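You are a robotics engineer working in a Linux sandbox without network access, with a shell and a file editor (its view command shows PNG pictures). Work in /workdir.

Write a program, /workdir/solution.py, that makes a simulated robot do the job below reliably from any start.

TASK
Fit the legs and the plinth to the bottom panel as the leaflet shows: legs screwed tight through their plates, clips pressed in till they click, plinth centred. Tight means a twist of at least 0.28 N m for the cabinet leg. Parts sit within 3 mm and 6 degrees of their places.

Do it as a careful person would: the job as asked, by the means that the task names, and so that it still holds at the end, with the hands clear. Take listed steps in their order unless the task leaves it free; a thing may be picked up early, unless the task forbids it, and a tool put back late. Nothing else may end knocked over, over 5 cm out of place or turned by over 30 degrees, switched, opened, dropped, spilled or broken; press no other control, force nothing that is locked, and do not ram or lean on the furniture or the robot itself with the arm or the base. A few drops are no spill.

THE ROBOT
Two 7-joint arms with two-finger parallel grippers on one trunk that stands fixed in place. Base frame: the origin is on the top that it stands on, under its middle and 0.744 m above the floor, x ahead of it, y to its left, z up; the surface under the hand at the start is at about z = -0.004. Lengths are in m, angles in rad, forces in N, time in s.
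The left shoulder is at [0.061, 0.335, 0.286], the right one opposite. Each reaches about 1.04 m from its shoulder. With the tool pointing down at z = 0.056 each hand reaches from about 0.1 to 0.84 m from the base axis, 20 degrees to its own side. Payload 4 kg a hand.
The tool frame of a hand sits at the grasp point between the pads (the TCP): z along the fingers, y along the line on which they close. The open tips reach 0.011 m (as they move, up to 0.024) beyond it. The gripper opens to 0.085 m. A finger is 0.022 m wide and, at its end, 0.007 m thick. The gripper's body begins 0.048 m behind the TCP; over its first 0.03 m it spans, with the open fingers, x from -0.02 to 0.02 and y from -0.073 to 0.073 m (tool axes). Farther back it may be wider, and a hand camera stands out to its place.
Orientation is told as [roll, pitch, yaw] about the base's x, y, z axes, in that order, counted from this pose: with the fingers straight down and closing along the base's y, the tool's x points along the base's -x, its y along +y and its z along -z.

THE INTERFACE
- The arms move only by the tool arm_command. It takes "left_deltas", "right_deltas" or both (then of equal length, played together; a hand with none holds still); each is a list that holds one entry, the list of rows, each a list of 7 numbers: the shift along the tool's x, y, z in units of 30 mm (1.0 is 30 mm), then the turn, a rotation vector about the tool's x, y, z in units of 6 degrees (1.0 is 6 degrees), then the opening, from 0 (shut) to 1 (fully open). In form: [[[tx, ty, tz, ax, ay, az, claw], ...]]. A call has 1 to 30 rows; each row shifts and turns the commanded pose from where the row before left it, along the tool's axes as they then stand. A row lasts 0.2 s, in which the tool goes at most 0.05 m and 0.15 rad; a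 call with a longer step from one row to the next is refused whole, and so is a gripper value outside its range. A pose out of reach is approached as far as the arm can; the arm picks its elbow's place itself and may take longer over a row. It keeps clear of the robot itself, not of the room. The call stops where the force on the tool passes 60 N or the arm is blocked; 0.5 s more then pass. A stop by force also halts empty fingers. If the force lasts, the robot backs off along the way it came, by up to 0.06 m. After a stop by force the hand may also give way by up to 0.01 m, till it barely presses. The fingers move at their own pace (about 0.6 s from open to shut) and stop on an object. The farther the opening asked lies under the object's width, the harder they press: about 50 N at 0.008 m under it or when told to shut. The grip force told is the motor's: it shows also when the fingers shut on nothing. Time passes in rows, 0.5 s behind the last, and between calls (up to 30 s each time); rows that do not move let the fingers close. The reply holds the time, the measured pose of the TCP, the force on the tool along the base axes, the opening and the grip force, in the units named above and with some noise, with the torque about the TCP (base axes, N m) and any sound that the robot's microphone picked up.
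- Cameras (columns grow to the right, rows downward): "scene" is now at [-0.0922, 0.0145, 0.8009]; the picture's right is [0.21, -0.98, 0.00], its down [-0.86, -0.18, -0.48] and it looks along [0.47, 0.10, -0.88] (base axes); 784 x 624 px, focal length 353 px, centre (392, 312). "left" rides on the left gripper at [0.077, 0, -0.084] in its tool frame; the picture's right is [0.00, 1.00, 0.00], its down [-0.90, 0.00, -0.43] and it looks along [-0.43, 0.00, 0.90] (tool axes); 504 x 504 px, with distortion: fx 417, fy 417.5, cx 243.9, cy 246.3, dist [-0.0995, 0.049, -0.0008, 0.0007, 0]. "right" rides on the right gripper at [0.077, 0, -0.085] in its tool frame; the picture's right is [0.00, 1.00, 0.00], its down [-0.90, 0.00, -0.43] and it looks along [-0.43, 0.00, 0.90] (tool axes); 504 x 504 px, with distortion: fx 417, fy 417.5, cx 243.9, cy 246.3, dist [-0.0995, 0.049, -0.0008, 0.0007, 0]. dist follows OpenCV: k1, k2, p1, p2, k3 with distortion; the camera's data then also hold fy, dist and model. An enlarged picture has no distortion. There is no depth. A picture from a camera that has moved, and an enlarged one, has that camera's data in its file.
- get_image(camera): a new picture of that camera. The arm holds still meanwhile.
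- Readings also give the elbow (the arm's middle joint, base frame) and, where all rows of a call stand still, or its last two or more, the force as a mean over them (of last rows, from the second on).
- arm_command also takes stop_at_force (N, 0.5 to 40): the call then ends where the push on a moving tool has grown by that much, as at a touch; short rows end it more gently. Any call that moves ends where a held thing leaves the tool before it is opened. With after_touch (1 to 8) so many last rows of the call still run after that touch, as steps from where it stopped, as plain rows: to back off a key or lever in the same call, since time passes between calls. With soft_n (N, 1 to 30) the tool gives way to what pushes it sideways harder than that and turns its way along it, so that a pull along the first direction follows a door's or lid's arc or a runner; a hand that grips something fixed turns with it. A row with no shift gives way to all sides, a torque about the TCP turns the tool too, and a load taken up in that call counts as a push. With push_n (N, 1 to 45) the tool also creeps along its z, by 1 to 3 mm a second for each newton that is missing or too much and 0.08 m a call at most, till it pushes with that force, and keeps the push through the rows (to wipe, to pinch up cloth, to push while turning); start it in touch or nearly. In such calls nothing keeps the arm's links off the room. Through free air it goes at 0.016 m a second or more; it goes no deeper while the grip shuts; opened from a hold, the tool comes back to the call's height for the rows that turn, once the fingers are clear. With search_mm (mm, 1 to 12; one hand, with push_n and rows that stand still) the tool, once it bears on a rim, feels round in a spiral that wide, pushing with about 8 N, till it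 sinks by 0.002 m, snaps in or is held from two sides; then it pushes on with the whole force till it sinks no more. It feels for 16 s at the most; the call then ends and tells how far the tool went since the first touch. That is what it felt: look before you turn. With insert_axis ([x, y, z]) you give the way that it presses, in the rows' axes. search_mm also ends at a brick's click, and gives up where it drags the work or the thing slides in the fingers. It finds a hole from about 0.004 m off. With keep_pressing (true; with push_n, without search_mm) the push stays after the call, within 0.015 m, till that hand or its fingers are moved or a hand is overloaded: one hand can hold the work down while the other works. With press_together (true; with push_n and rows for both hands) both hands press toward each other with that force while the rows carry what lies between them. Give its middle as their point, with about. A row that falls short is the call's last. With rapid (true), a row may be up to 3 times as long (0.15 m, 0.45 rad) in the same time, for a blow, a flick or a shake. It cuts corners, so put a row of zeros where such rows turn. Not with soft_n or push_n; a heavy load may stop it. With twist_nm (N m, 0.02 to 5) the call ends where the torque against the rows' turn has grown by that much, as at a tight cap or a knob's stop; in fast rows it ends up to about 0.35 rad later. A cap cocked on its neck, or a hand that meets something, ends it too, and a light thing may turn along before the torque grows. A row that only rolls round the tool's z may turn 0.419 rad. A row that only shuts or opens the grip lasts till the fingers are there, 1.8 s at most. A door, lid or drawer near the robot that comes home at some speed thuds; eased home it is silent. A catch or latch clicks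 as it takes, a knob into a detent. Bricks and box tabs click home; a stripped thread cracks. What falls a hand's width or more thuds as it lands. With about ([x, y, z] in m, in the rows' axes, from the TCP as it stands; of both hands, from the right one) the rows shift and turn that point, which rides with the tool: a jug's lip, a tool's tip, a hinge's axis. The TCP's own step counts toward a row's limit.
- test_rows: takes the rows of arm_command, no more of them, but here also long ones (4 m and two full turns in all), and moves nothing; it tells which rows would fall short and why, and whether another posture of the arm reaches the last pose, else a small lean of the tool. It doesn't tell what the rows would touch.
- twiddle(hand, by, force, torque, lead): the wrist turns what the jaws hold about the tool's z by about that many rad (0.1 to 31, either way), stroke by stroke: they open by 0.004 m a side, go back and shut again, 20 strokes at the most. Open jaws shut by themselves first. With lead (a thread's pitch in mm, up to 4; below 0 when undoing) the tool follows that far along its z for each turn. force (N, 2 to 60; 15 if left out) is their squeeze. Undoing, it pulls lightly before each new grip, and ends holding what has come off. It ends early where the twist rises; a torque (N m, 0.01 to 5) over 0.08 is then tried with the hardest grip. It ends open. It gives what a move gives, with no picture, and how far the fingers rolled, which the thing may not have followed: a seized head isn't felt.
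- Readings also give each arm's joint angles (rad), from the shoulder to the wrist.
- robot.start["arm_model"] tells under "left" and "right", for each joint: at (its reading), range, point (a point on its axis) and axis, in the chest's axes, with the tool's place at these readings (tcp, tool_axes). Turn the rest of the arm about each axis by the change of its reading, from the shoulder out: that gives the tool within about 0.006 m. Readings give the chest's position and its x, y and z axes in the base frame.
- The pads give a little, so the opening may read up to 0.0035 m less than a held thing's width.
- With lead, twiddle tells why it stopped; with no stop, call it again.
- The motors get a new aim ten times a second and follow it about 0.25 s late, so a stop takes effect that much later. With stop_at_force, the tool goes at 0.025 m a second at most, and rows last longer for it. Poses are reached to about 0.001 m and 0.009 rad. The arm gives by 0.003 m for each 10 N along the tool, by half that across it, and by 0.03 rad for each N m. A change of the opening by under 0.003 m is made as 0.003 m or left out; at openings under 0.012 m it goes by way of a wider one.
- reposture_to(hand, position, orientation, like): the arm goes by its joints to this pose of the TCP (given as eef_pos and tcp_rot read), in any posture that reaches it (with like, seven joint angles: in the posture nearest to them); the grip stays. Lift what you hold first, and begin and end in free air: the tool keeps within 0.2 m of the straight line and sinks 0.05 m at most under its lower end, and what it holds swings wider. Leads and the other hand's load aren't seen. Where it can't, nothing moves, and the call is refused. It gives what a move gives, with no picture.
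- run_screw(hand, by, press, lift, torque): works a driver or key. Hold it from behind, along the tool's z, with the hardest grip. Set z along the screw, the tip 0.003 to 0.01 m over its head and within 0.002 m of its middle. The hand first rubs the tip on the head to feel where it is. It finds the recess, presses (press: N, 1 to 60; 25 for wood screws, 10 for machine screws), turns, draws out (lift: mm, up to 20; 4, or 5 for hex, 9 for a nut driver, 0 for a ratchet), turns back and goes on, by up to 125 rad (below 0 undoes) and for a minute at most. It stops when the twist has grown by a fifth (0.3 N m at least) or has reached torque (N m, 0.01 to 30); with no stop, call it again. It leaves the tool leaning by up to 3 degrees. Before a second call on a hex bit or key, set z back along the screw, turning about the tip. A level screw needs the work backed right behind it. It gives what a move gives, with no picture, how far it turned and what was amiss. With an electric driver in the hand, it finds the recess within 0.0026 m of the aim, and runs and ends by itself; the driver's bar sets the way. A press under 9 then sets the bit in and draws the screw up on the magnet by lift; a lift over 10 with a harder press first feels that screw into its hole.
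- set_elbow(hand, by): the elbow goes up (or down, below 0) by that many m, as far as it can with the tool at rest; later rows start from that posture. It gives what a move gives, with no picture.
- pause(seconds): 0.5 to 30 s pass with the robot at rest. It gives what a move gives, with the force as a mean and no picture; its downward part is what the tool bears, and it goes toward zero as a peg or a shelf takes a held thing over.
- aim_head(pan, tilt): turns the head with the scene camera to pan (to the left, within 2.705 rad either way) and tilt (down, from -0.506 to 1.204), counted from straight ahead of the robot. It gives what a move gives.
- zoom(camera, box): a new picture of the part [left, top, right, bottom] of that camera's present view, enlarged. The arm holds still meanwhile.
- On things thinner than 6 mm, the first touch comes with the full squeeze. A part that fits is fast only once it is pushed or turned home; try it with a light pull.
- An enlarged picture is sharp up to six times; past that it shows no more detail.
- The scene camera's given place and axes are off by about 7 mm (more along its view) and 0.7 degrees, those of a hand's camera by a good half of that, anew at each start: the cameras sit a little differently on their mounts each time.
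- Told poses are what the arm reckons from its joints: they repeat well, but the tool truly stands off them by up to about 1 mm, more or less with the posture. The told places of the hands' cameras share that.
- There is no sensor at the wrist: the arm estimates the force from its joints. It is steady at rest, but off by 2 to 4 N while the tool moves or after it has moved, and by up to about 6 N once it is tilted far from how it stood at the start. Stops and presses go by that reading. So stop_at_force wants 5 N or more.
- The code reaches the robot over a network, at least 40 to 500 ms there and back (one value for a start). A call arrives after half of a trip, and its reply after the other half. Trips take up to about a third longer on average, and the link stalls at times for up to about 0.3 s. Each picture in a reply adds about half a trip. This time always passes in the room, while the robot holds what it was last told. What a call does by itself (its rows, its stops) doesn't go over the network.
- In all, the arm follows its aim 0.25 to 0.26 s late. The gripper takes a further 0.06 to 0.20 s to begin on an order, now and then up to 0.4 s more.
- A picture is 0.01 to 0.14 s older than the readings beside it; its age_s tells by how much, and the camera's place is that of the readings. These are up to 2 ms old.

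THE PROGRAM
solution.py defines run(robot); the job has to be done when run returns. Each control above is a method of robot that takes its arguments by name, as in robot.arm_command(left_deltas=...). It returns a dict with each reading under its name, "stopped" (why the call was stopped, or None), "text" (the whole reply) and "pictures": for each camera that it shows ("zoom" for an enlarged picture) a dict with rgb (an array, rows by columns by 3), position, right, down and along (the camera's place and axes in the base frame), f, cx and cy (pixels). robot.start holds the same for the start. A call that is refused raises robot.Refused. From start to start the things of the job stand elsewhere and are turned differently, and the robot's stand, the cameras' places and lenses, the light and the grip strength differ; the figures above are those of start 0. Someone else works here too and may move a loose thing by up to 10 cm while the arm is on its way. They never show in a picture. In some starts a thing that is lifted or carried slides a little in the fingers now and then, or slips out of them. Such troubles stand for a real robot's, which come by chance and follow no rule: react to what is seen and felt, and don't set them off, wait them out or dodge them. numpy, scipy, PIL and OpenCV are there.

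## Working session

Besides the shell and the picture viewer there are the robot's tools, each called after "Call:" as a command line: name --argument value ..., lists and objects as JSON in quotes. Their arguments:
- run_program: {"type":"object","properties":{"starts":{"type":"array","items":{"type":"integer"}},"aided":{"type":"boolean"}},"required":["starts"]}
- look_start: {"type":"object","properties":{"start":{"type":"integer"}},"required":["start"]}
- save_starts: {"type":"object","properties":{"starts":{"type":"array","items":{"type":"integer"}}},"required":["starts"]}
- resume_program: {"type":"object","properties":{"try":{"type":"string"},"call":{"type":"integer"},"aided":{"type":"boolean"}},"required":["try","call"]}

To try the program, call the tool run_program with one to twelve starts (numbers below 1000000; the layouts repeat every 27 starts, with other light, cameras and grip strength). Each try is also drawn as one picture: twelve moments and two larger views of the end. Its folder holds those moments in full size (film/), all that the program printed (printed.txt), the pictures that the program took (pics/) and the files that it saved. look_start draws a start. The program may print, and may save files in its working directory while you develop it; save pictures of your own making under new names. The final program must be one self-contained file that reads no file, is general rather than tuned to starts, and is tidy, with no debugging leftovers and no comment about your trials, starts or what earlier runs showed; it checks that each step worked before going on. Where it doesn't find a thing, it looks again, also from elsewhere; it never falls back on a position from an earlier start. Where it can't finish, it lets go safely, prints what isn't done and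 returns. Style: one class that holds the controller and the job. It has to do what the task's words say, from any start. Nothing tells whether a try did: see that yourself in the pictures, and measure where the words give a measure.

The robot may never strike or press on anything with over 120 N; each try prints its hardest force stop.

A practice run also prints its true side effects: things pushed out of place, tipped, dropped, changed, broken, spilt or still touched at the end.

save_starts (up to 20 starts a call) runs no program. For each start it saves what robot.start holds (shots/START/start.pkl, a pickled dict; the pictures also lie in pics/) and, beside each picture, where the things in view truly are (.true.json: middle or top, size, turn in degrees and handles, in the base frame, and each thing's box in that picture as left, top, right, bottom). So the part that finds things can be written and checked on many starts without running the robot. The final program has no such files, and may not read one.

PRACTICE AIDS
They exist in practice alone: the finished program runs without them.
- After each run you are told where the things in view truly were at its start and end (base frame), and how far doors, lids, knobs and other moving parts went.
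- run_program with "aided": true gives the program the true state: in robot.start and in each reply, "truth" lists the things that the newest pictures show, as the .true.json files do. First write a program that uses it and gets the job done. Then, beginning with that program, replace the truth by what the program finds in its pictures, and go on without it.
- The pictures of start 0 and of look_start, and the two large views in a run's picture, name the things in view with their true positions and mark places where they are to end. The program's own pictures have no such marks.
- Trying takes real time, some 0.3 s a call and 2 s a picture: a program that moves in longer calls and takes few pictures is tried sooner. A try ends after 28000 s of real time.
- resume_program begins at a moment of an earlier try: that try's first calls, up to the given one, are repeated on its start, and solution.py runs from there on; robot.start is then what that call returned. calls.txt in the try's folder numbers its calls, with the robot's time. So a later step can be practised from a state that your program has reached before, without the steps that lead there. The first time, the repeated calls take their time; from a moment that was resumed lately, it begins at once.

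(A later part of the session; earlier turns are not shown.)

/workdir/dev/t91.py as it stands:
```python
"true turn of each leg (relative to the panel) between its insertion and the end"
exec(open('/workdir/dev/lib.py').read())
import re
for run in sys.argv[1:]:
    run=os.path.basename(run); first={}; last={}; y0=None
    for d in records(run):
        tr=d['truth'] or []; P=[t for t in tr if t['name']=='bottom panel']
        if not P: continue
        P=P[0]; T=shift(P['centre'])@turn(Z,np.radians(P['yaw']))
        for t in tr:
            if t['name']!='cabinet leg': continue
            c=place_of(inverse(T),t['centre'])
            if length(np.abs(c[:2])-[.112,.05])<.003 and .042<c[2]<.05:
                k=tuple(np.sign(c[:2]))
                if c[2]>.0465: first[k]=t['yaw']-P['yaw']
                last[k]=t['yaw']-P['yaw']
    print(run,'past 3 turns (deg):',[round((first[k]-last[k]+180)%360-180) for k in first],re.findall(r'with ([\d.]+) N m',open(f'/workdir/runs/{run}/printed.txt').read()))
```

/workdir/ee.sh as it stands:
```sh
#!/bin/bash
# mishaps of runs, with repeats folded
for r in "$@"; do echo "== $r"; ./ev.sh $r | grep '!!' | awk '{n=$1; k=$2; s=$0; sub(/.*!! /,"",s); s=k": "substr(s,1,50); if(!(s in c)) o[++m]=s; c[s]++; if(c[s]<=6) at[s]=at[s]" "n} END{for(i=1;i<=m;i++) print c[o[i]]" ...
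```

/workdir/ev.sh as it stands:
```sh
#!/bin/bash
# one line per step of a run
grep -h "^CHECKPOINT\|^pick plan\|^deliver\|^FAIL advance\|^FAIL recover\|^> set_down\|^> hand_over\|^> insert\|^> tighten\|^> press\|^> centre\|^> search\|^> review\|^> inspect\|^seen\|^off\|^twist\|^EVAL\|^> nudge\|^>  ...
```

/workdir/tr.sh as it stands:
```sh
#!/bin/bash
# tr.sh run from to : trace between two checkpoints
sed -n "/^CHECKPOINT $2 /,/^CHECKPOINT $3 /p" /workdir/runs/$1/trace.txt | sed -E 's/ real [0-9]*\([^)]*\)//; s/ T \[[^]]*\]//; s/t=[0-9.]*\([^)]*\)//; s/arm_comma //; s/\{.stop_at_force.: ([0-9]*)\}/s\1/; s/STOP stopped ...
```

Call:
run_program --starts '[167,168,169,170,171,172,173]' --aided true

```text
start 167: the program ran to its end; ended at 1958 s after 1060 calls; force stops 0; side effects: none; picture: runs/062_start167/film.png
truly, at the start (base frame, m): bottom panel middle [0.228, 0.318, -0.001], turned -105.0 degrees; leg plate middle [0.596, 0.681, 0.005], turned -42.0 degrees; leg plate middle [0.551, 0.252, 0.005], turned -115.0 degrees; leg plate middle [0.574, 0.371, 0.005], turned 27.0 degrees; leg plate middle [0.618, 0.517, 0.005], turned -54.0 degrees; plinth board middle [0.398, 0.24, 0.035], turned -101.0 degrees; cabinet leg middle [0.308, -0.186, 0.007], turned -10.0 degrees; cabinet leg middle [0.027, 0.099, 0.007], turned 160.0 degrees; cabinet leg middle [0.404, 0.009, 0.007], turned -89.0 degrees; cabinet leg middle [0.16, -0.148, 0.007], turned -162.0 degrees; plinth clip middle [0.456, 0.7, 0.0], turned 58.0 degrees; leaflet middle [0.549, -0.035, 0.123], turned -104.0 degrees; leg holder middle [0.246, -0.01, 0.011], turned -104.0 degrees; plate holder middle [0.407, 0.568, -0.002], turned -104.0 degrees; plinth rest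 middle [0.398, 0.24, 0.004], turned -101.0 degrees
truly, at the end (base frame, m): bottom panel middle [0.269, 0.313, -0.001], turned -100.0 degrees; leg plate middle [0.198, 0.201, 0.012], turned -100.0 degrees; leg plate middle [0.241, 0.441, 0.012], turned 80.0 degrees; leg plate middle [0.339, 0.423, 0.012], turned 80.0 degrees; leg plate middle [0.297, 0.184, 0.012], turned -99.0 degrees; plinth board middle [0.183, 0.328, 0.049], turned -100.0 degrees; cabinet leg middle [0.201, 0.211, 0.042], turned -79.0 degrees; cabinet leg middle [0.338, 0.414, 0.042], turned 89.0 degrees; cabinet leg middle [0.239, 0.432, 0.042], turned -93.0 degrees; cabinet leg middle [0.299, 0.194, 0.042], turned -74.0 degrees; plinth clip middle [0.191, 0.377, 0.015], turned 80.0 degrees; plinth clip middle [0.174, 0.279, 0.015], turned 80.0 degrees; plinth rest middle [0.398, 0.24, 0.004], turned -101.0 degrees; plate holder middle [0.407, 0.568, -0.002], turned -104.0 degrees; leg holder middle [0.246, -0.01, 0.011], turned -104.0 degrees; leaflet middle [0.549, -0.035, 0.123], turned -104.0 degrees
A leg is tight, with 1.02 N m after 3.1 turns.
A leg is tight, with 0.80 N m after 3.1 turns.
A leg is tight, with 0.89 N m after 3.0 turns.
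A leg is tight, with 0.62 N m after 3.1 turns.
All parts are fitted: 2 clicks were heard, and the plinth is 0.0 mm off centre.
EVAL  plate xy1.2 z1 leg xy0.8 z1 clip xy0.5 z0 plinth xy0.7 z0

start 168: the program ran to its end; ended at 1683 s after 808 calls; force stops 0; side effects: none; picture: runs/062_start168/film.png
truly, at the start (base frame, m): bottom panel middle [0.302, 0.328, 0.003], turned -101.0 degrees; leg plate middle [0.525, 0.707, 0.009], turned 122.0 degrees; leg plate middle [0.177, 0.741, 0.009], turned 96.0 degrees; leg plate middle [0.173, 0.62, 0.009], turned -12.0 degrees; leg plate middle [0.309, 0.753, 0.012], turned 65.0 degrees; plinth board middle [0.489, 0.367, 0.039], turned -96.0 degrees; cabinet leg middle [0.458, 0.055, 0.012], turned -45.0 degrees; cabinet leg middle [0.286, -0.116, 0.012], turned -106.0 degrees; cabinet leg middle [0.454, -0.046, 0.012], turned -65.0 degrees; cabinet leg middle [0.159, 0.1, 0.012], turned 111.0 degrees; plinth clip middle [0.609, 0.47, 0.005], turned -46.0 degrees; leg holder middle [0.311, 0.026, 0.015], turned -93.0 degrees; leaflet middle [0.61, 0.041, 0.128], turned -93.0 degrees; plate holder middle [0.356, 0.625, 0.002], turned -93.0 degrees; plinth rest middle [0.489, 0.367, 0.008], turned -96.0 degrees; bush plate middle [0.294, -0.298, 0.001], turned -93.0 degrees
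truly, at the end (base frame, m): bottom panel middle [0.299, 0.324, 0.003], turned -106.0 degrees; leg plate middle [0.218, 0.221, 0.017], turned -107.0 degrees; leg plate middle [0.285, 0.454, 0.017], turned 74.0 degrees; leg plate middle [0.314, 0.193, 0.017], turned -106.0 degrees; leg plate middle [0.381, 0.427, 0.017], turned 74.0 degrees; plinth board middle [0.215, 0.348, 0.054], turned -106.0 degrees; cabinet leg middle [0.283, 0.445, 0.047], turned -45.0 degrees; cabinet leg middle [0.22, 0.23, 0.047], turned -131.0 degrees; cabinet leg middle [0.316, 0.202, 0.047], turned 21.0 degrees; cabinet leg middle [0.379, 0.417, 0.047], turned -117.0 degrees; plinth clip middle [0.229, 0.396, 0.02], turned 74.0 degrees; plinth clip middle [0.201, 0.3, 0.02], turned 74.0 degrees; plinth rest middle [0.488, 0.368, 0.008], turned -96.0 degrees; bush plate middle [0.294, -0.298, 0.001], turned -93.0 degrees; plate holder middle [0.356, 0.625, 0.002], turned -93.0 degrees; leg holder middle [0.311, 0.026, 0.015], turned -93.0 degrees
A leg is tight, with 0.88 N m after 3.1 turns.
A leg is tight, with 1.02 N m after 3.1 turns.
A leg is tight, with 0.93 N m after 3.0 turns.
A leg is tight, with 0.76 N m after 3.1 turns.
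All parts are fitted: 2 clicks were heard, and the plinth is 0.5 mm off centre.
EVAL  plate xy0.8 z0 leg xy1.4 z0 clip xy0.9 z1 plinth xy0.6 z1

start 169: the program ran to its end; ended at 1691 s after 942 calls; force stops 0; side effects: none; picture: runs/062_start169/film.png
truly, at the start (base frame, m): bottom panel middle [0.372, 0.222, -0.001], turned 81.0 degrees; leg plate middle [0.221, 0.514, 0.005], turned -85.0 degrees; leg plate middle [0.704, 0.362, 0.005], turned -93.0 degrees; leg plate middle [0.422, 0.554, 0.011], turned -97.0 degrees; leg plate middle [0.208, 0.194, 0.005], turned 105.0 degrees; plinth board middle [0.535, 0.214, 0.035], turned -98.0 degrees; cabinet leg middle [0.469, -0.034, 0.008], turned -177.0 degrees; cabinet leg middle [0.452, -0.137, 0.008], turned 150.0 degrees; cabinet leg middle [0.113, -0.133, 0.008], turned -158.0 degrees; cabinet leg middle [0.115, 0.04, 0.008], turned 135.0 degrees; plinth clip middle [0.669, 0.522, 0.001], turned -100.0 degrees; plinth clip middle [0.352, 0.696, 0.001], turned -24.0 degrees; plinth rest middle [0.535, 0.214, 0.004], turned -98.0 degrees; leaflet middle [0.628, -0.106, 0.124], turned -97.0 degrees; leg holder middle [0.324, -0.094, 0.011], turned -97.0 degrees; plate holder middle [0.415, 0.499, -0.002], turned -97.0 degrees
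truly, at the end (base frame, m): bottom panel middle [0.372, 0.219, -0.001], turned 76.0 degrees; leg plate middle [0.39, 0.088, 0.013], turned -105.0 degrees; leg plate middle [0.293, 0.114, 0.013], turned -104.0 degrees; leg plate middle [0.45, 0.324, 0.013], turned 76.0 degrees; leg plate middle [0.354, 0.349, 0.013], turned 75.0 degrees; plinth board middle [0.457, 0.197, 0.049], turned -104.0 degrees; cabinet leg middle [0.295, 0.123, 0.043], turned -100.0 degrees; cabinet leg middle [0.351, 0.34, 0.043], turned -58.0 degrees; cabinet leg middle [0.392, 0.098, 0.043], turned -104.0 degrees; cabinet leg middle [0.448, 0.315, 0.043], turned -124.0 degrees; plinth clip middle [0.445, 0.148, 0.016], turned -105.0 degrees; plinth clip middle [0.469, 0.245, 0.016], turned -105.0 degrees; plinth rest middle [0.535, 0.214, 0.004], turned -98.0 degrees; plate holder middle [0.415, 0.499, -0.002], turned -97.0 degrees; leg holder middle [0.324, -0.094, 0.011], turned -97.0 degrees
A leg is tight, with 0.80 N m after 3.1 turns.
A leg is tight, with 0.52 N m after 3.2 turns.
A leg is tight, with 0.52 N m after 3.1 turns.
A leg is tight, with 0.78 N m after 3.1 turns.
All parts are fitted: 2 clicks were heard, and the plinth is 0.2 mm off centre.
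EVAL  plate xy1.5 z0 leg xy1.5 z0 clip xy1.3 z1 plinth xy0.8 z0

start 170: the program ran to its end; ended at 2082 s after 1178 calls; force stops 1, the hardest at 60 N; side effects: none; picture: runs/062_start170/film.png
truly, at the start (base frame, m): bottom panel middle [0.344, -0.172, 0.007], turned -77.0 degrees; leg plate middle [0.53, 0.233, 0.013], turned 30.0 degrees; leg plate middle [0.075, 0.112, 0.013], turned 128.0 degrees; leg plate middle [0.274, 0.204, 0.019], turned -79.0 degrees; leg plate middle [0.249, 0.32, 0.013], turned 73.0 degrees; plinth board middle [0.467, -0.08, 0.043], turned -79.0 degrees; cabinet leg middle [0.532, -0.135, 0.016], turned -175.0 degrees; cabinet leg middle [0.547, -0.429, 0.016], turned 41.0 degrees; cabinet leg middle [0.298, -0.467, 0.016], turned -147.0 degrees; plinth clip middle [0.069, -0.109, 0.009], turned -57.0 degrees; plinth clip middle [0.445, 0.175, 0.009], turned -179.0 degrees; plinth rest middle [0.467, -0.08, 0.012], turned -79.0 degrees; plate holder middle [0.284, 0.149, 0.006], turned -79.0 degrees; leg holder middle [0.399, -0.427, 0.019], turned -76.0 degrees; leaflet middle [0.673, -0.355, 0.132], turned -79.0 degrees
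truly, at the end (base frame, m): bottom panel middle [0.342, -0.168, 0.007], turned -81.0 degrees; leg plate middle [0.372, -0.04, 0.021], turned 99.0 degrees; leg plate middle [0.274, -0.056, 0.021], turned 99.0 degrees; leg plate middle [0.411, -0.281, 0.021], turned -81.0 degrees; leg plate middle [0.312, -0.296, 0.021], turned -81.0 degrees; plinth board middle [0.255, -0.181, 0.057], turned -81.0 degrees; cabinet leg middle [0.409, -0.271, 0.051], turned 98.0 degrees; cabinet leg middle [0.311, -0.287, 0.051], turned -70.0 degrees; cabinet leg middle [0.374, -0.05, 0.051], turned 162.0 degrees; cabinet leg middle [0.275, -0.066, 0.051], turned -9.0 degrees; plinth clip middle [0.247, -0.133, 0.024], turned 99.0 degrees; plinth clip middle [0.263, -0.231, 0.024], turned -81.0 degrees; plinth rest middle [0.466, -0.08, 0.012], turned -79.0 degrees; leg holder middle [0.399, -0.427, 0.019], turned -76.0 degrees; plate holder middle [0.284, 0.149, 0.006], turned -79.0 degrees; leaflet middle [0.673, -0.355, 0.132], turned -79.0 degrees
A leg is tight, with 1.07 N m after 3.1 turns.
A leg is tight, with 0.90 N m after 3.1 turns.
A leg is tight, with 0.78 N m after 3.0 turns.
A leg is tight, with 1.09 N m after 3.1 turns.
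All parts are fitted: 2 clicks were heard, and the plinth is 0.8 mm off centre.
EVAL  plate xy1.0 z0 leg xy1.0 z0 clip xy0.7 z1 plinth xy0.8 z0

start 171: the program ran to its end; ended at 1452 s after 863 calls; force stops 0; side effects: none; picture: runs/062_start171/film.png
truly, at the start (base frame, m): bottom panel middle [0.298, -0.099, 0.007], turned 90.0 degrees; leg plate middle [0.459, 0.153, 0.013], turned 176.0 degrees; leg plate middle [0.41, 0.342, 0.013], turned -176.0 degrees; leg plate middle [0.06, 0.194, 0.013], turned 49.0 degrees; leg plate middle [0.565, 0.168, 0.013], turned 55.0 degrees; plinth board middle [0.448, -0.049, 0.043], turned -89.0 degrees; cabinet leg middle [0.264, -0.535, 0.016], turned -118.0 degrees; cabinet leg middle [0.443, -0.43, 0.016], turned 59.0 degrees; cabinet leg middle [0.425, -0.344, 0.016], turned -175.0 degrees; plinth clip middle [0.144, 0.062, 0.008], turned -172.0 degrees; plinth clip middle [0.113, -0.114, 0.008], turned -103.0 degrees; bush plate middle [0.331, -0.724, 0.005], turned -87.0 degrees; jig fence middle [0.419, -0.774, 0.006], turned -87.0 degrees; plinth rest middle [0.448, -0.049, 0.012], turned -89.0 degrees; leaflet middle [0.602, -0.353, 0.131], turned -87.0 degrees; leg holder middle [0.277, -0.384, 0.019], turned -91.0 degrees
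truly, at the end (base frame, m): bottom panel middle [0.297, -0.105, 0.007], turned 86.0 degrees; leg plate middle [0.355, 0.013, 0.021], turned 87.0 degrees; leg plate middle [0.339, -0.229, 0.021], turned -94.0 degrees; leg plate middle [0.255, 0.019, 0.021], turned 86.0 degrees; leg plate middle [0.24, -0.223, 0.021], turned -94.0 degrees; plinth board middle [0.385, -0.111, 0.057], turned -94.0 degrees; cabinet leg middle [0.254, 0.01, 0.051], turned -48.0 degrees; cabinet leg middle [0.34, -0.22, 0.051], turned 177.0 degrees; cabinet leg middle [0.24, -0.213, 0.051], turned 86.0 degrees; cabinet leg middle [0.354, 0.004, 0.051], turned -125.0 degrees; plinth clip middle [0.388, -0.06, 0.023], turned -93.0 degrees; plinth clip middle [0.382, -0.16, 0.023], turned 87.0 degrees; plinth rest middle [0.448, -0.049, 0.012], turned -89.0 degrees; leg holder middle [0.277, -0.384, 0.019], turned -91.0 degrees; plate holder middle [0.295, 0.201, 0.006], turned -87.0 degrees
A leg is tight, with 0.76 N m after 3.1 turns.
A leg is tight, with 0.84 N m after 3.0 turns.
A leg is tight, with 0.81 N m after 3.0 turns.
A leg is tight, with 1.05 N m after 3.1 turns.
All parts are fitted: 2 clicks were heard, and the plinth is 0.1 mm off centre.
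EVAL  plate xy1.4 z0 leg xy1.0 z0 clip xy1.3 z0 plinth xy0.3 z0

start 172: the program ran to its end; ended at 1495 s after 872 calls; force stops 0; side effects: none; picture: runs/062_start172/film.png
truly, at the start (base frame, m): bottom panel middle [0.303, 0.019, -0.001], turned -76.0 degrees; leg plate middle [0.493, 0.365, 0.005], turned 131.0 degrees; leg plate middle [0.224, 0.502, 0.005], turned -18.0 degrees; leg plate middle [0.088, 0.22, 0.005], turned -52.0 degrees; plinth board middle [0.43, 0.133, 0.035], turned -76.0 degrees; cabinet leg middle [0.203, -0.116, 0.012], turned 48.0 degrees; cabinet leg middle [0.359, -0.425, 0.008], turned 141.0 degrees; cabinet leg middle [0.201, -0.245, 0.008], turned -86.0 degrees; cabinet leg middle [0.447, -0.158, 0.008], turned -136.0 degrees; plinth clip middle [0.394, 0.486, 0.001], turned 100.0 degrees; plinth clip middle [0.08, 0.049, 0.001], turned 91.0 degrees; leaflet middle [0.644, -0.184, 0.124], turned -79.0 degrees; leg holder middle [0.357, -0.264, 0.011], turned 103.0 degrees; plinth rest middle [0.43, 0.133, 0.004], turned -76.0 degrees; plate holder middle [0.239, 0.324, -0.002], turned -77.0 degrees
truly, at the end (base frame, m): bottom panel middle [0.304, 0.017, -0.001], turned -81.0 degrees; leg plate middle [0.334, 0.145, 0.013], turned 99.0 degrees; leg plate middle [0.372, -0.095, 0.013], turned -81.0 degrees; leg plate middle [0.274, -0.111, 0.013], turned -81.0 degrees; leg plate middle [0.236, 0.129, 0.013], turned 99.0 degrees; plinth board middle [0.218, 0.003, 0.049], turned -81.0 degrees; cabinet leg middle [0.336, 0.136, 0.043], turned 169.0 degrees; cabinet leg middle [0.273, -0.101, 0.043], turned 38.0 degrees; cabinet leg middle [0.371, -0.086, 0.043], turned 137.0 degrees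; cabinet leg middle [0.237, 0.12, 0.043], turned -52.0 degrees; plinth clip middle [0.21, 0.052, 0.016], turned 99.0 degrees; plinth clip middle [0.225, -0.046, 0.016], turned 100.0 degrees; plinth rest middle [0.43, 0.133, 0.004], turned -76.0 degrees; leg holder middle [0.357, -0.264, 0.011], turned 103.0 degrees; plate holder middle [0.239, 0.324, -0.002], turned -77.0 degrees; leaflet middle [0.644, -0.184, 0.124], turned -79.0 degrees
A leg is tight, with 1.39 N m after 3.1 turns.
A leg is tight, with 1.55 N m after 3.1 turns.
A leg is tight, with 0.95 N m after 3.1 turns.
A leg is tight, with 1.39 N m after 3.0 turns.
All parts are fitted: 2 clicks were heard, and the plinth is 0.3 mm off centre.
EVAL  plate xy0.4 z0 leg xy1.0 z0 clip xy1.0 z1 plinth xy0.9 z0

start 173: the program ran to its end; ended at 1518 s after 904 calls; force stops 0; side effects: none; picture: runs/062_start173/film.png
truly, at the start (base frame, m): bottom panel middle [0.325, 0.065, 0.005], turned -98.0 degrees; leg plate middle [0.634, 0.309, 0.011], turned -140.0 degrees; leg plate middle [0.233, 0.292, 0.014], turned 180.0 degrees; leg plate middle [0.39, 0.414, 0.017], turned -98.0 degrees; leg plate middle [0.372, 0.547, 0.011], turned 162.0 degrees; plinth board middle [0.471, -0.014, 0.041], turned -103.0 degrees; cabinet leg middle [0.405, -0.213, 0.014], turned -17.0 degrees; cabinet leg middle [0.137, -0.198, 0.014], turned 147.0 degrees; cabinet leg middle [0.303, -0.15, 0.014], turned 100.0 degrees; cabinet leg middle [0.407, -0.307, 0.014], turned -124.0 degrees; plinth clip middle [0.244, 0.436, 0.007], turned -103.0 degrees; plinth clip middle [0.157, 0.064, 0.007], turned 177.0 degrees; leaflet middle [0.583, -0.245, 0.13], turned -98.0 degrees; plinth rest middle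 [0.471, -0.014, 0.01], turned -103.0 degrees; leg holder middle [0.271, -0.257, 0.017], turned -93.0 degrees; plate holder middle [0.382, 0.359, 0.004], turned -98.0 degrees
truly, at the end (base frame, m): bottom panel middle [0.323, 0.063, 0.005], turned -104.0 degrees; leg plate middle [0.244, -0.043, 0.019], turned -104.0 degrees; leg plate middle [0.401, 0.169, 0.019], turned 76.0 degrees; leg plate middle [0.341, -0.067, 0.019], turned -104.0 degrees; leg plate middle [0.304, 0.193, 0.019], turned 76.0 degrees; plinth board middle [0.237, 0.085, 0.055], turned -104.0 degrees; cabinet leg middle [0.301, 0.184, 0.049], turned -85.0 degrees; cabinet leg middle [0.247, -0.033, 0.049], turned 14.0 degrees; cabinet leg middle [0.344, -0.058, 0.049], turned 47.0 degrees; cabinet leg middle [0.398, 0.16, 0.049], turned 156.0 degrees; plinth clip middle [0.25, 0.133, 0.022], turned -104.0 degrees; plinth clip middle [0.225, 0.036, 0.022], turned 75.0 degrees; plinth rest middle [0.471, -0.014, 0.01], turned -103.0 degrees; plate holder middle [0.382, 0.359, 0.004], turned -98.0 degrees; leg holder middle [0.271, -0.257, 0.017], turned -93.0 degrees
A leg is tight, with 1.16 N m after 3.1 turns.
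A leg is tight, with 0.86 N m after 3.1 turns.
A leg is tight, with 0.68 N m after 3.1 turns.
A leg is tight, with 1.00 N m after 3.0 turns.
All parts are fitted: 2 clicks were heard, and the plinth is 0.1 mm off centre.
EVAL  plate xy1.1 z0 leg xy0.7 z0 clip xy0.6 z1 plinth xy0.9 z0
```

```bash
cd /workdir; for s in 167 168 169 170 171 172 173; do ./ee.sh 062_start$s; done 2>&1 | cut -c1-200; OMP_NUM_THREADS=1 python3 dev/t91.py runs/062_*; ./ev.sh 062_start170 | cut -c1-200 | sed -n '9,60p'
```

```text
== 062_start167
1x plate: the plate has been moved @ 68
1x plate: the plate is not where it was @ 195
1x leg: stopped (left hand): the held thing left the tool; @ 389
1x leg: the leg is not where it was @ 400
== 062_start168
== 062_start169
== 062_start170
22x leg: no way to take the leg to a seat @ 189 284 323 336 351 365
1x leg: the fingers did not close on the part @ 593
== 062_start171
== 062_start172
1x plate: the leg has been moved @ 67
1x plate: the leg is not where it was @ 83
1x plate: stopped in row 5 (left hand): the held thing left  @ 161
1x leg: stopped in row 5 (right hand): the held thing left @ 305
== 062_start173
062_start167 past 3 turns (deg): [13, 12, 17, 13] ['1.02', '0.80', '0.89', '0.62']
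062_start168 past 3 turns (deg): [12, 13, 17, 16] ['0.88', '1.02', '0.93', '0.76']
062_start169 past 3 turns (deg): [11, 11, 13, 11] ['0.80', '0.52', '0.52', '0.78']
062_start170 past 3 turns (deg): [20, 26, 14, 17] ['1.07', '0.90', '0.78', '1.09']
062_start171 past 3 turns (deg): [18, 10, 13, 14] ['0.76', '0.84', '0.81', '1.05']
062_start172 past 3 turns (deg): [21, 22, 27, 24] ['1.39', '1.55', '0.95', '1.39']
062_start173 past 3 turns (deg): [17, 14, 20, 18] ['1.16', '0.86', '0.68', '1.00']
168 plate insert (-0.6 0.4 -1.7)
182 plate review
189 leg @0.53,-0.148 0.61/0.97 !! no way to take the leg to a seat
195 plate review
201 leg @0.307,-0.483 0.54/0.85 pick l 3.6/4.4
220 leg insert (1.5 -0.2 2.4)
233 leg @0.543,-0.414 0.66/1.02 pick r 2.2/6.3
248 leg [inf 4 None] set_down
255 leg @0.168,-0.545 0.57/0.82 pick r 1.0/1.0
270 leg insert (-3.3 0.3 3.1)
284 leg @0.529,-0.151 0.64/0.93 !! no way to take the leg to a seat
291 plate review
297 leg @0.44,-0.584 0.58/0.89 pick r 1.1/2.0
311 leg insert (-0.1 -0.6 3.9)
323 leg @0.53,-0.151 0.62/0.92 !! no way to take the leg to a seat
330 plate review
336 leg @0.529,-0.15 0.54/0.86 !! no way to take the leg to a seat
344 plate review
351 leg @0.528,-0.151 0.54/0.91 !! no way to take the leg to a seat
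357 plate review
365 leg @0.528,-0.15 0.52/0.87 !! no way to take the leg to a seat
371 plate review
382 leg @0.529,-0.15 0.48/0.88 !! no way to take the leg to a seat
388 plate review
399 leg @0.528,-0.15 0.49/0.85 !! no way to take the leg to a seat
406 plate review
412 leg @0.529,-0.15 0.57/0.91 !! no way to take the leg to a seat
419 plate review
426 leg @0.53,-0.15 0.50/0.77 !! no way to take the leg to a seat
432 plate review
438 leg @0.528,-0.15 0.53/0.80 !! no way to take the leg to a seat
445 plate review
451 leg @0.529,-0.151 0.61/0.90 !! no way to take the leg to a seat
457 plate review
468 leg @0.53,-0.151 0.56/0.90 !! no way to take the leg to a seat
480 plate review
487 leg @0.53,-0.15 0.55/0.88 !! no way to take the leg to a seat
493 plate review
500 leg @0.528,-0.151 0.63/0.93 !! no way to take the leg to a seat
508 plate review
514 leg @0.53,-0.151 0.66/0.93 !! no way to take the leg to a seat
520 plate review
527 leg @0.529,-0.152 0.57/0.91 !! no way to take the leg to a seat
533 plate review
540 leg @0.53,-0.151 0.61/0.91 !! no way to take the leg to a seat
547 plate review
554 leg @0.529,-0.151 0.57/0.88 !! no way to take the leg to a seat
561 plate review
568 leg @0.529,-0.15 0.53/0.86 !! no way to take the leg to a seat
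575 plate review
581 leg @0.53,-0.151 0.53/0.87 !! no way to take the leg to a seat
587 plate review
```

```bash
cd /workdir && ./ev.sh 062_start170 | cut -c1-200 | sed -n '61,70p'; grep -n "force" runs/062_start170/trace.txt | grep -v stop_at_force | cut -c1-300 | head; ./tr.sh 062_start170 593 650 | cut -c1-170 | head -75
```

```text
593 leg @0.53,-0.15 0.58/0.93 pick l 13.5/20.1 !! the fingers did not close on the part
611 plate review
618 leg @0.528,-0.151 0.56/0.91 !! no way to take the leg to a seat
625 plate review
632 leg @0.527,-0.151 0.56/0.80 pick r 12.3/18.4
648 leg [inf 12 None] set_down
656 leg @0.479,0.285 0.47/0.82 pick l 2.4/4.4
673 leg insert (1.2 -0.5 30.7) (-1.9 0.9 2.8)
696 leg review
705 leg tighten 12.0 left 1.2
251:   #167 t=255.9(+1.4) real 275(+0.9) arm_comma r p [0.2434, 0.305, 0.0392] F [-2.2, 4.3, 2.9] T [-0.03, -0.17, -0.7] w 0.0323 75.2  STOP stopped in row 1 (right hand): the force on the tool passed its limit at 60 N (the readings are from after the stop); the commanded pose is now the measured on
CHECKPOINT 593 leg
view 236 left scan
#598  l p [0.5116 -0.1708 0.1468] F [-1.2 -0.2 -0.8] w 0.0853 0.0   
view 237 left scan
#600  l p [0.5234 -0.1244 0.1455] F [-1.2 -2.5 0.1] w 0.0853 0.0   
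view 238 left scan
seen leg p=(528.1 -150.5 13.9) r=(-57.9 65.3 57.6) 0.58 0.93 moved [-1.8094 -0.1823  0.8437]
pick plan left 13.5 of 20.1 w64 [ 0.   -0.   -0.25] p=(0.0 -23.5 32.0) r=(90.0 0.0 0.0)
#602  l p [0.5236 -0.1246 0.1455] F [-1.0 -2.0 0.3] w 0.0745 0.1   
view 239 left look_at
before grasp p=(1.8 0.5 -0.3) r=(0.3 -1.2 0.2) 0.62
#606  l p [0.5303 -0.1241 0.0756] F [-0.3 -0.4 -0.1] w 0.0745 0.1   
view 240 left look_at
before grasp p=(1.9 0.5 -0.4) r=(0.3 -1.2 0.2) 0.63
#608  l p [0.5299 -0.1218 0.0408] F [-0.6 -2.4 2.3] w 0.0745 0.1 s9  
#609  l p [0.5298 -0.1218 0.0411] F [-0.8 -2.6 2.2] w 0.0697 77.6   
FAIL pick the fingers did not close on the part
FAIL advance the fingers did not close on the part
#610  l p [0.5298 -0.1218 0.0411] F [-0.8 -2.7 2.0] w 0.0775 0.0   
#611  l p [0.5299 -0.1267 0.1163] F [-1.5 -0.8 -0.6] w 0.0775 0.0   
CHECKPOINT 611 plate
#613  l p [0.3424 -0.1257 0.2871] F [0.9 -1.7 -1.3] w 0.0853 0.2   
view 241 left scan
#615  l p [0.2987 -0.1507 0.286] F [0.7 -0.7 -0.3] w 0.0853 0.0   
view 242 left scan
#617  l p [0.3683 -0.1696 0.2836] F [-1.1 -2.4 -0.8] w 0.0853 0.1   
view 243 left scan
panel p=(-0.2 -0.0 1.7) r=(0.0 0.0 0.1) 0.78
panel p=(0.0 -0.0 0.0) r=(0.0 0.0 0.0) 0.78
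review plate p=(0.5 -0.8 -0.0) r=(-0.0 0.0 0.8) 0.48
review plate p=(0.5 0.4 -0.0) r=(0.0 -0.0 0.5) 0.61
review plate p=(0.3 -0.2 -0.0) r=(-0.0 -0.0 -0.1) 0.58
review plate p=(0.7 -0.5 -0.0) r=(-0.0 -0.0 0.2) 0.68
CHECKPOINT 618 leg
view 244 right scan
#622  r p [0.4617 -0.1497 0.1429] F [0.6 1.3 -0.3] w 0.0853 0.1   
view 245 right scan
#624  r p [0.4953 -0.1174 0.1496] F [-1.1 0.6 -0.7] w 0.0853 0.1   
view 246 right scan
seen leg p=(527.3 -151.4 12.3) r=(-56.1 64.6 62.4) 0.56 0.91 moved [-1.3198 -0.8312 -1.016 ]
FAIL plan_pick no way to take the leg to a seat
FAIL pick no way to take the leg to a seat
FAIL advance no way to take the leg to a seat
CHECKPOINT 625 plate
view 247 left scan
#629  l p [0.3347 -0.1196 0.2909] F [-2.0 -0.6 0.2] w 0.0853 0.0   
view 248 left scan
#631  l p [0.3532 -0.1882 0.2901] F [0.5 0.7 -0.3] w 0.0853 0.2   
view 249 left scan
panel p=(0.9 0.2 0.3) r=(0.0 0.0 0.0) 0.84
panel p=(0.0 -0.0 0.0) r=(0.0 0.0 0.0) 0.84
review plate p=(0.4 -0.7 -0.0) r=(-0.0 0.0 1.0) 0.47
review plate p=(0.5 0.4 -0.0) r=(0.0 -0.0 0.1) 0.66
review plate p=(0.1 -0.3 -0.0) r=(-0.0 -0.0 -0.4) 0.59
review plate p=(0.6 -0.5 -0.0) r=(-0.0 -0.0 0.0) 0.61
CHECKPOINT 632 leg
view 250 right scan
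#636  r p [0.5054 -0.134 0.1494] F [0.0 1.7 -1.3] w 0.0853 0.2   
view 251 right scan
#638  r p [0.5187 -0.0876 0.1385] F [1.0 1.1 -0.1] w 0.0853 0.0   
view 252 right scan
seen leg p=(527.3 -151.8 12.9) r=(-57.4 70.1 62.7) 0.56 0.80 moved [ 0.0767 -0.3125 -1.9135]
pick plan right 12.3 of 18.4 w64 [ 0.   -0.   -0.25] p=(0.0 -23.5 32.0) r=(90.0 0.0 0.0)
#640  r p [0.5185 -0.088 0.1387] F [-0.2 0.7 0.7] w 0.0745 0.1   
view 253 right look_at
before grasp p=(-0.6 -0.2 -0.8) r=(-0.4 1.3 -0.1) 0.74
#644  r p [0.5265 -0.1229 0.0749] F [0.8 1.3 -0.5] w 0.0745 0.1   
view 254 right look_at
before grasp p=(-0.7 -0.3 -0.8) r=(-0.4 1.4 -0.1) 0.73
#646  r p [0.5276 -0.1221 0.0411] F [-0.1 0.7 0.6] w 0.0745 0.1 s9  
#647  r p [0.5273 -0.1221 0.0412] F [-0.4 0.6 0.2] w 0.0687 79.7   
#648  r p [0.5272 -0.1211 0.1208] F [0.5 0.7 -0.6] w 0.0687 79.3   
CHECKPOINT 648 leg
view 255 right look_at
in hand p=(0.4 0.2 0.1) r=(0.4 0.1 0.0) 0.21
```

```bash
cd /workdir; ./tr.sh 062_start170 153 182 | cut -c1-190 | head -42; cat dev/t73.py
```

```text
exec(open('/workdir/dev/lib.py').read())
log=lambda *a:None
run=sys.argv[1]; R=records(run); ims=[]
for n in map(int,sys.argv[2:]):
    d=R[n]; v=unpack(d); j=offline(d)
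    items=[(SHAPES[h.kind],j.tool(k)@h.pose) for k,h in j.held.items() if h]
    im=draw(v,items); cv2.putText(im,str(n),(5,25),0,0.8,(0,0,255),2); ims.append(im)
    print(n,[(t['name'][-5:],t['centre'],t['yaw'],t['tilt']) for t in d['truth'] or [] if t['name']=='plinth clip'])
sheet(ims,3,size=400)
```

```bash
cd /workdir; ./ev.sh 062_start170 | cut -c1-200 | sed -n '1,10p'; sed -n '232,256p' runs/062_start170/trace.txt | cut -c1-230
```

```text
#0 plate
62 plate @0.271,0.214 0.75/1.19 pick r 0.2/0.2
78 plate insert (-0.4 0.4 0.8)
91 plate @0.081,0.107 0.71/1.18 pick r 0.4/0.4
110 plate insert (0.2 0.1 -0.4)
122 plate @0.522,0.23 0.73/1.20 pick r 0.3/0.3
138 plate insert (0.2 -0.2 -0.1)
151 plate @0.246,0.313 0.72/1.19 pick r 0.9/1.2
168 plate insert (-0.6 0.4 -1.7)
182 plate review
   #154 t=232.9(+1.0) real 261(+0.5) arm_comma l p [0.2491, 0.3571, 0.1528] F [1.1, -1.1, 0.4] T [0.18, 0.17, -0.06] w 0.0853 0.0   
   view 61 left scan pics/181_zoom.png
   #156 t=234.2(+1.3) real 262(+0.5) arm_comma l p [0.2624, 0.3101, 0.1524] F [-1.2, -0.5, 0.3] T [-0.06, -0.06, 0.07] w 0.0853 0.1   
   view 62 left scan pics/183_zoom.png
seen plate p=(247.1 311.4 5.7) r=(-0.3 0.6 73.5) 0.72 1.19 moved [ 1.2841 -1.6228  1.3748]
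> plan_pick ('plate', array([0.247, 0.311, 0.006]))
pick plan right 0.9 of 1.2 w34 [0. 0. 0.] p=(-9.8 2.6 30.5) r=(-63.5 8.4 153.3)
   #158 t=237.3(+3.1) real 265(+1.2) arm_comma r p [0.3724, -0.0534, 0.1216] F [-2.3, 2.4, -0.2] T [-0.27, -0.25, -0.11] w 0.0479 0.1   
> make_room left 
   #159 t=239.7(+2.4) real 266(+1.0) reposture l p [0.2618, 0.6104, 0.2726] F [-0.9, -1.1, -0.2] T [0.22, -0.27, 0.1] w 0.0853 0.1 dq 0.55 off 0.02 q [-1.29  0.26 -0.37  1.7   0.04  1.34  2.52]  
   #160 t=242.6(+2.9) real 267(+1.2) reposture l p [-0.0477, 0.7129, 0.4625] F [0.9, -1.2, 1.7] T [0.25, 0.08, -0.11] w 0.0853 0.0 dq 0.56 off 0.08 q [-1.78  0.15  0.08  1.2  -0.02  1.7   2.52]  
   #161 t=244.8(+2.2) real 268(+1.0) reposture l p [-0.2673, 0.7832, 0.4967] F [-0.4, -0.9, 1.3] T [0.1, -0.09, -0.1] w 0.0853 0.1 dq 0.50 off 0.01 q [-2.2   0.45  0.01  0.7  -0.01  1.7   2.51]  
   #162 t=250.3(+5.5) real 271(+2.5) reposture r p [0.2408, 0.3032, 0.1116] F [-0.9, 1.3, 0.0] T [0.26, -0.06, -0.38] w 0.0479 0.1 dq 1.63 off 0.03 q [ 1.42  0.74 -0.    1.83 -1.08 -0.32  0.77]  
   view 63 right look_at pics/190_zoom.png
before grasp p=(0.8 -0.5 0.0) r=(0.0 -0.0 -0.2) 0.83
   #164 t=251.6(+1.3) real 272(+0.5) arm_comma r p [0.2424, 0.3035, 0.0719] F [-0.3, 2.9, 0.0] T [0.07, -0.01, -0.38] w 0.0479 0.0   
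   view 64 right look_at pics/192_zoom.png
before grasp p=(0.7 -0.6 0.0) r=(0.0 -0.0 -0.4) 0.83
   #166 t=254.5(+2.9) real 274(+1.3) arm_comma r p [0.2423, 0.3037, 0.0358] F [-0.4, 1.5, 1.0] T [0.14, -0.02, -0.23] w 0.0479 0.0 {'stop_at_force': 9}  
   #167 t=255.9(+1.4) real 275(+0.9) arm_comma r p [0.2434, 0.305, 0.0392] F [-2.2, 4.3, 2.9] T [-0.03, -0.17, -0.7] w 0.0323 75.2  STOP stopped in row 1 (right hand): the force on the tool passed its limit at 60 N (the readings a
   #168 t=257.5(+1.6) real 276(+1.3) arm_comma r p [0.2421, 0.3044, 0.1186] F [-2.0, 2.4, -1.2] T [0.27, -0.32, -0.58] w 0.0323 76.9   
CHECKPOINT 168 plate
> advance plate
> deliver right
   view 65 right look_at pics/196_zoom.png
```

```bash
cd /workdir && cat final.sh && ./final.sh && wc -l solution.py && diff -rq src tmp/src_061
```

```text
#!/bin/bash
# builds the tidy solution (to $1, default solution.py)
cd /workdir; out=${1:-solution.py}
cat src/*.py | grep -v '^ *log(\|^ *checkpoint(\|# DEV$' > $out
printf '\n\ndef run(robot):\n    PlinthBaseJob(robot).work()\n' >> $out
python3 -m py_compile $out && python3 dev/lint.py $out
unused: ['run', '__init__']
unused local smooth_costs {'result'}
2452 lines; longer than 120: 0 max 120
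2451 solution.py
```

```bash
cd /workdir && ./final.sh && cp solution.py tmp/final_063.py && grep -n "truth\|DEV\|checkpoint\|open(" solution.py | head; ls runs | tail -3
```

```text
unused: ['run', '__init__']
unused local smooth_costs {'result'}
2452 lines; longer than 120: 0 max 120
062_start171
062_start172
062_start173
```

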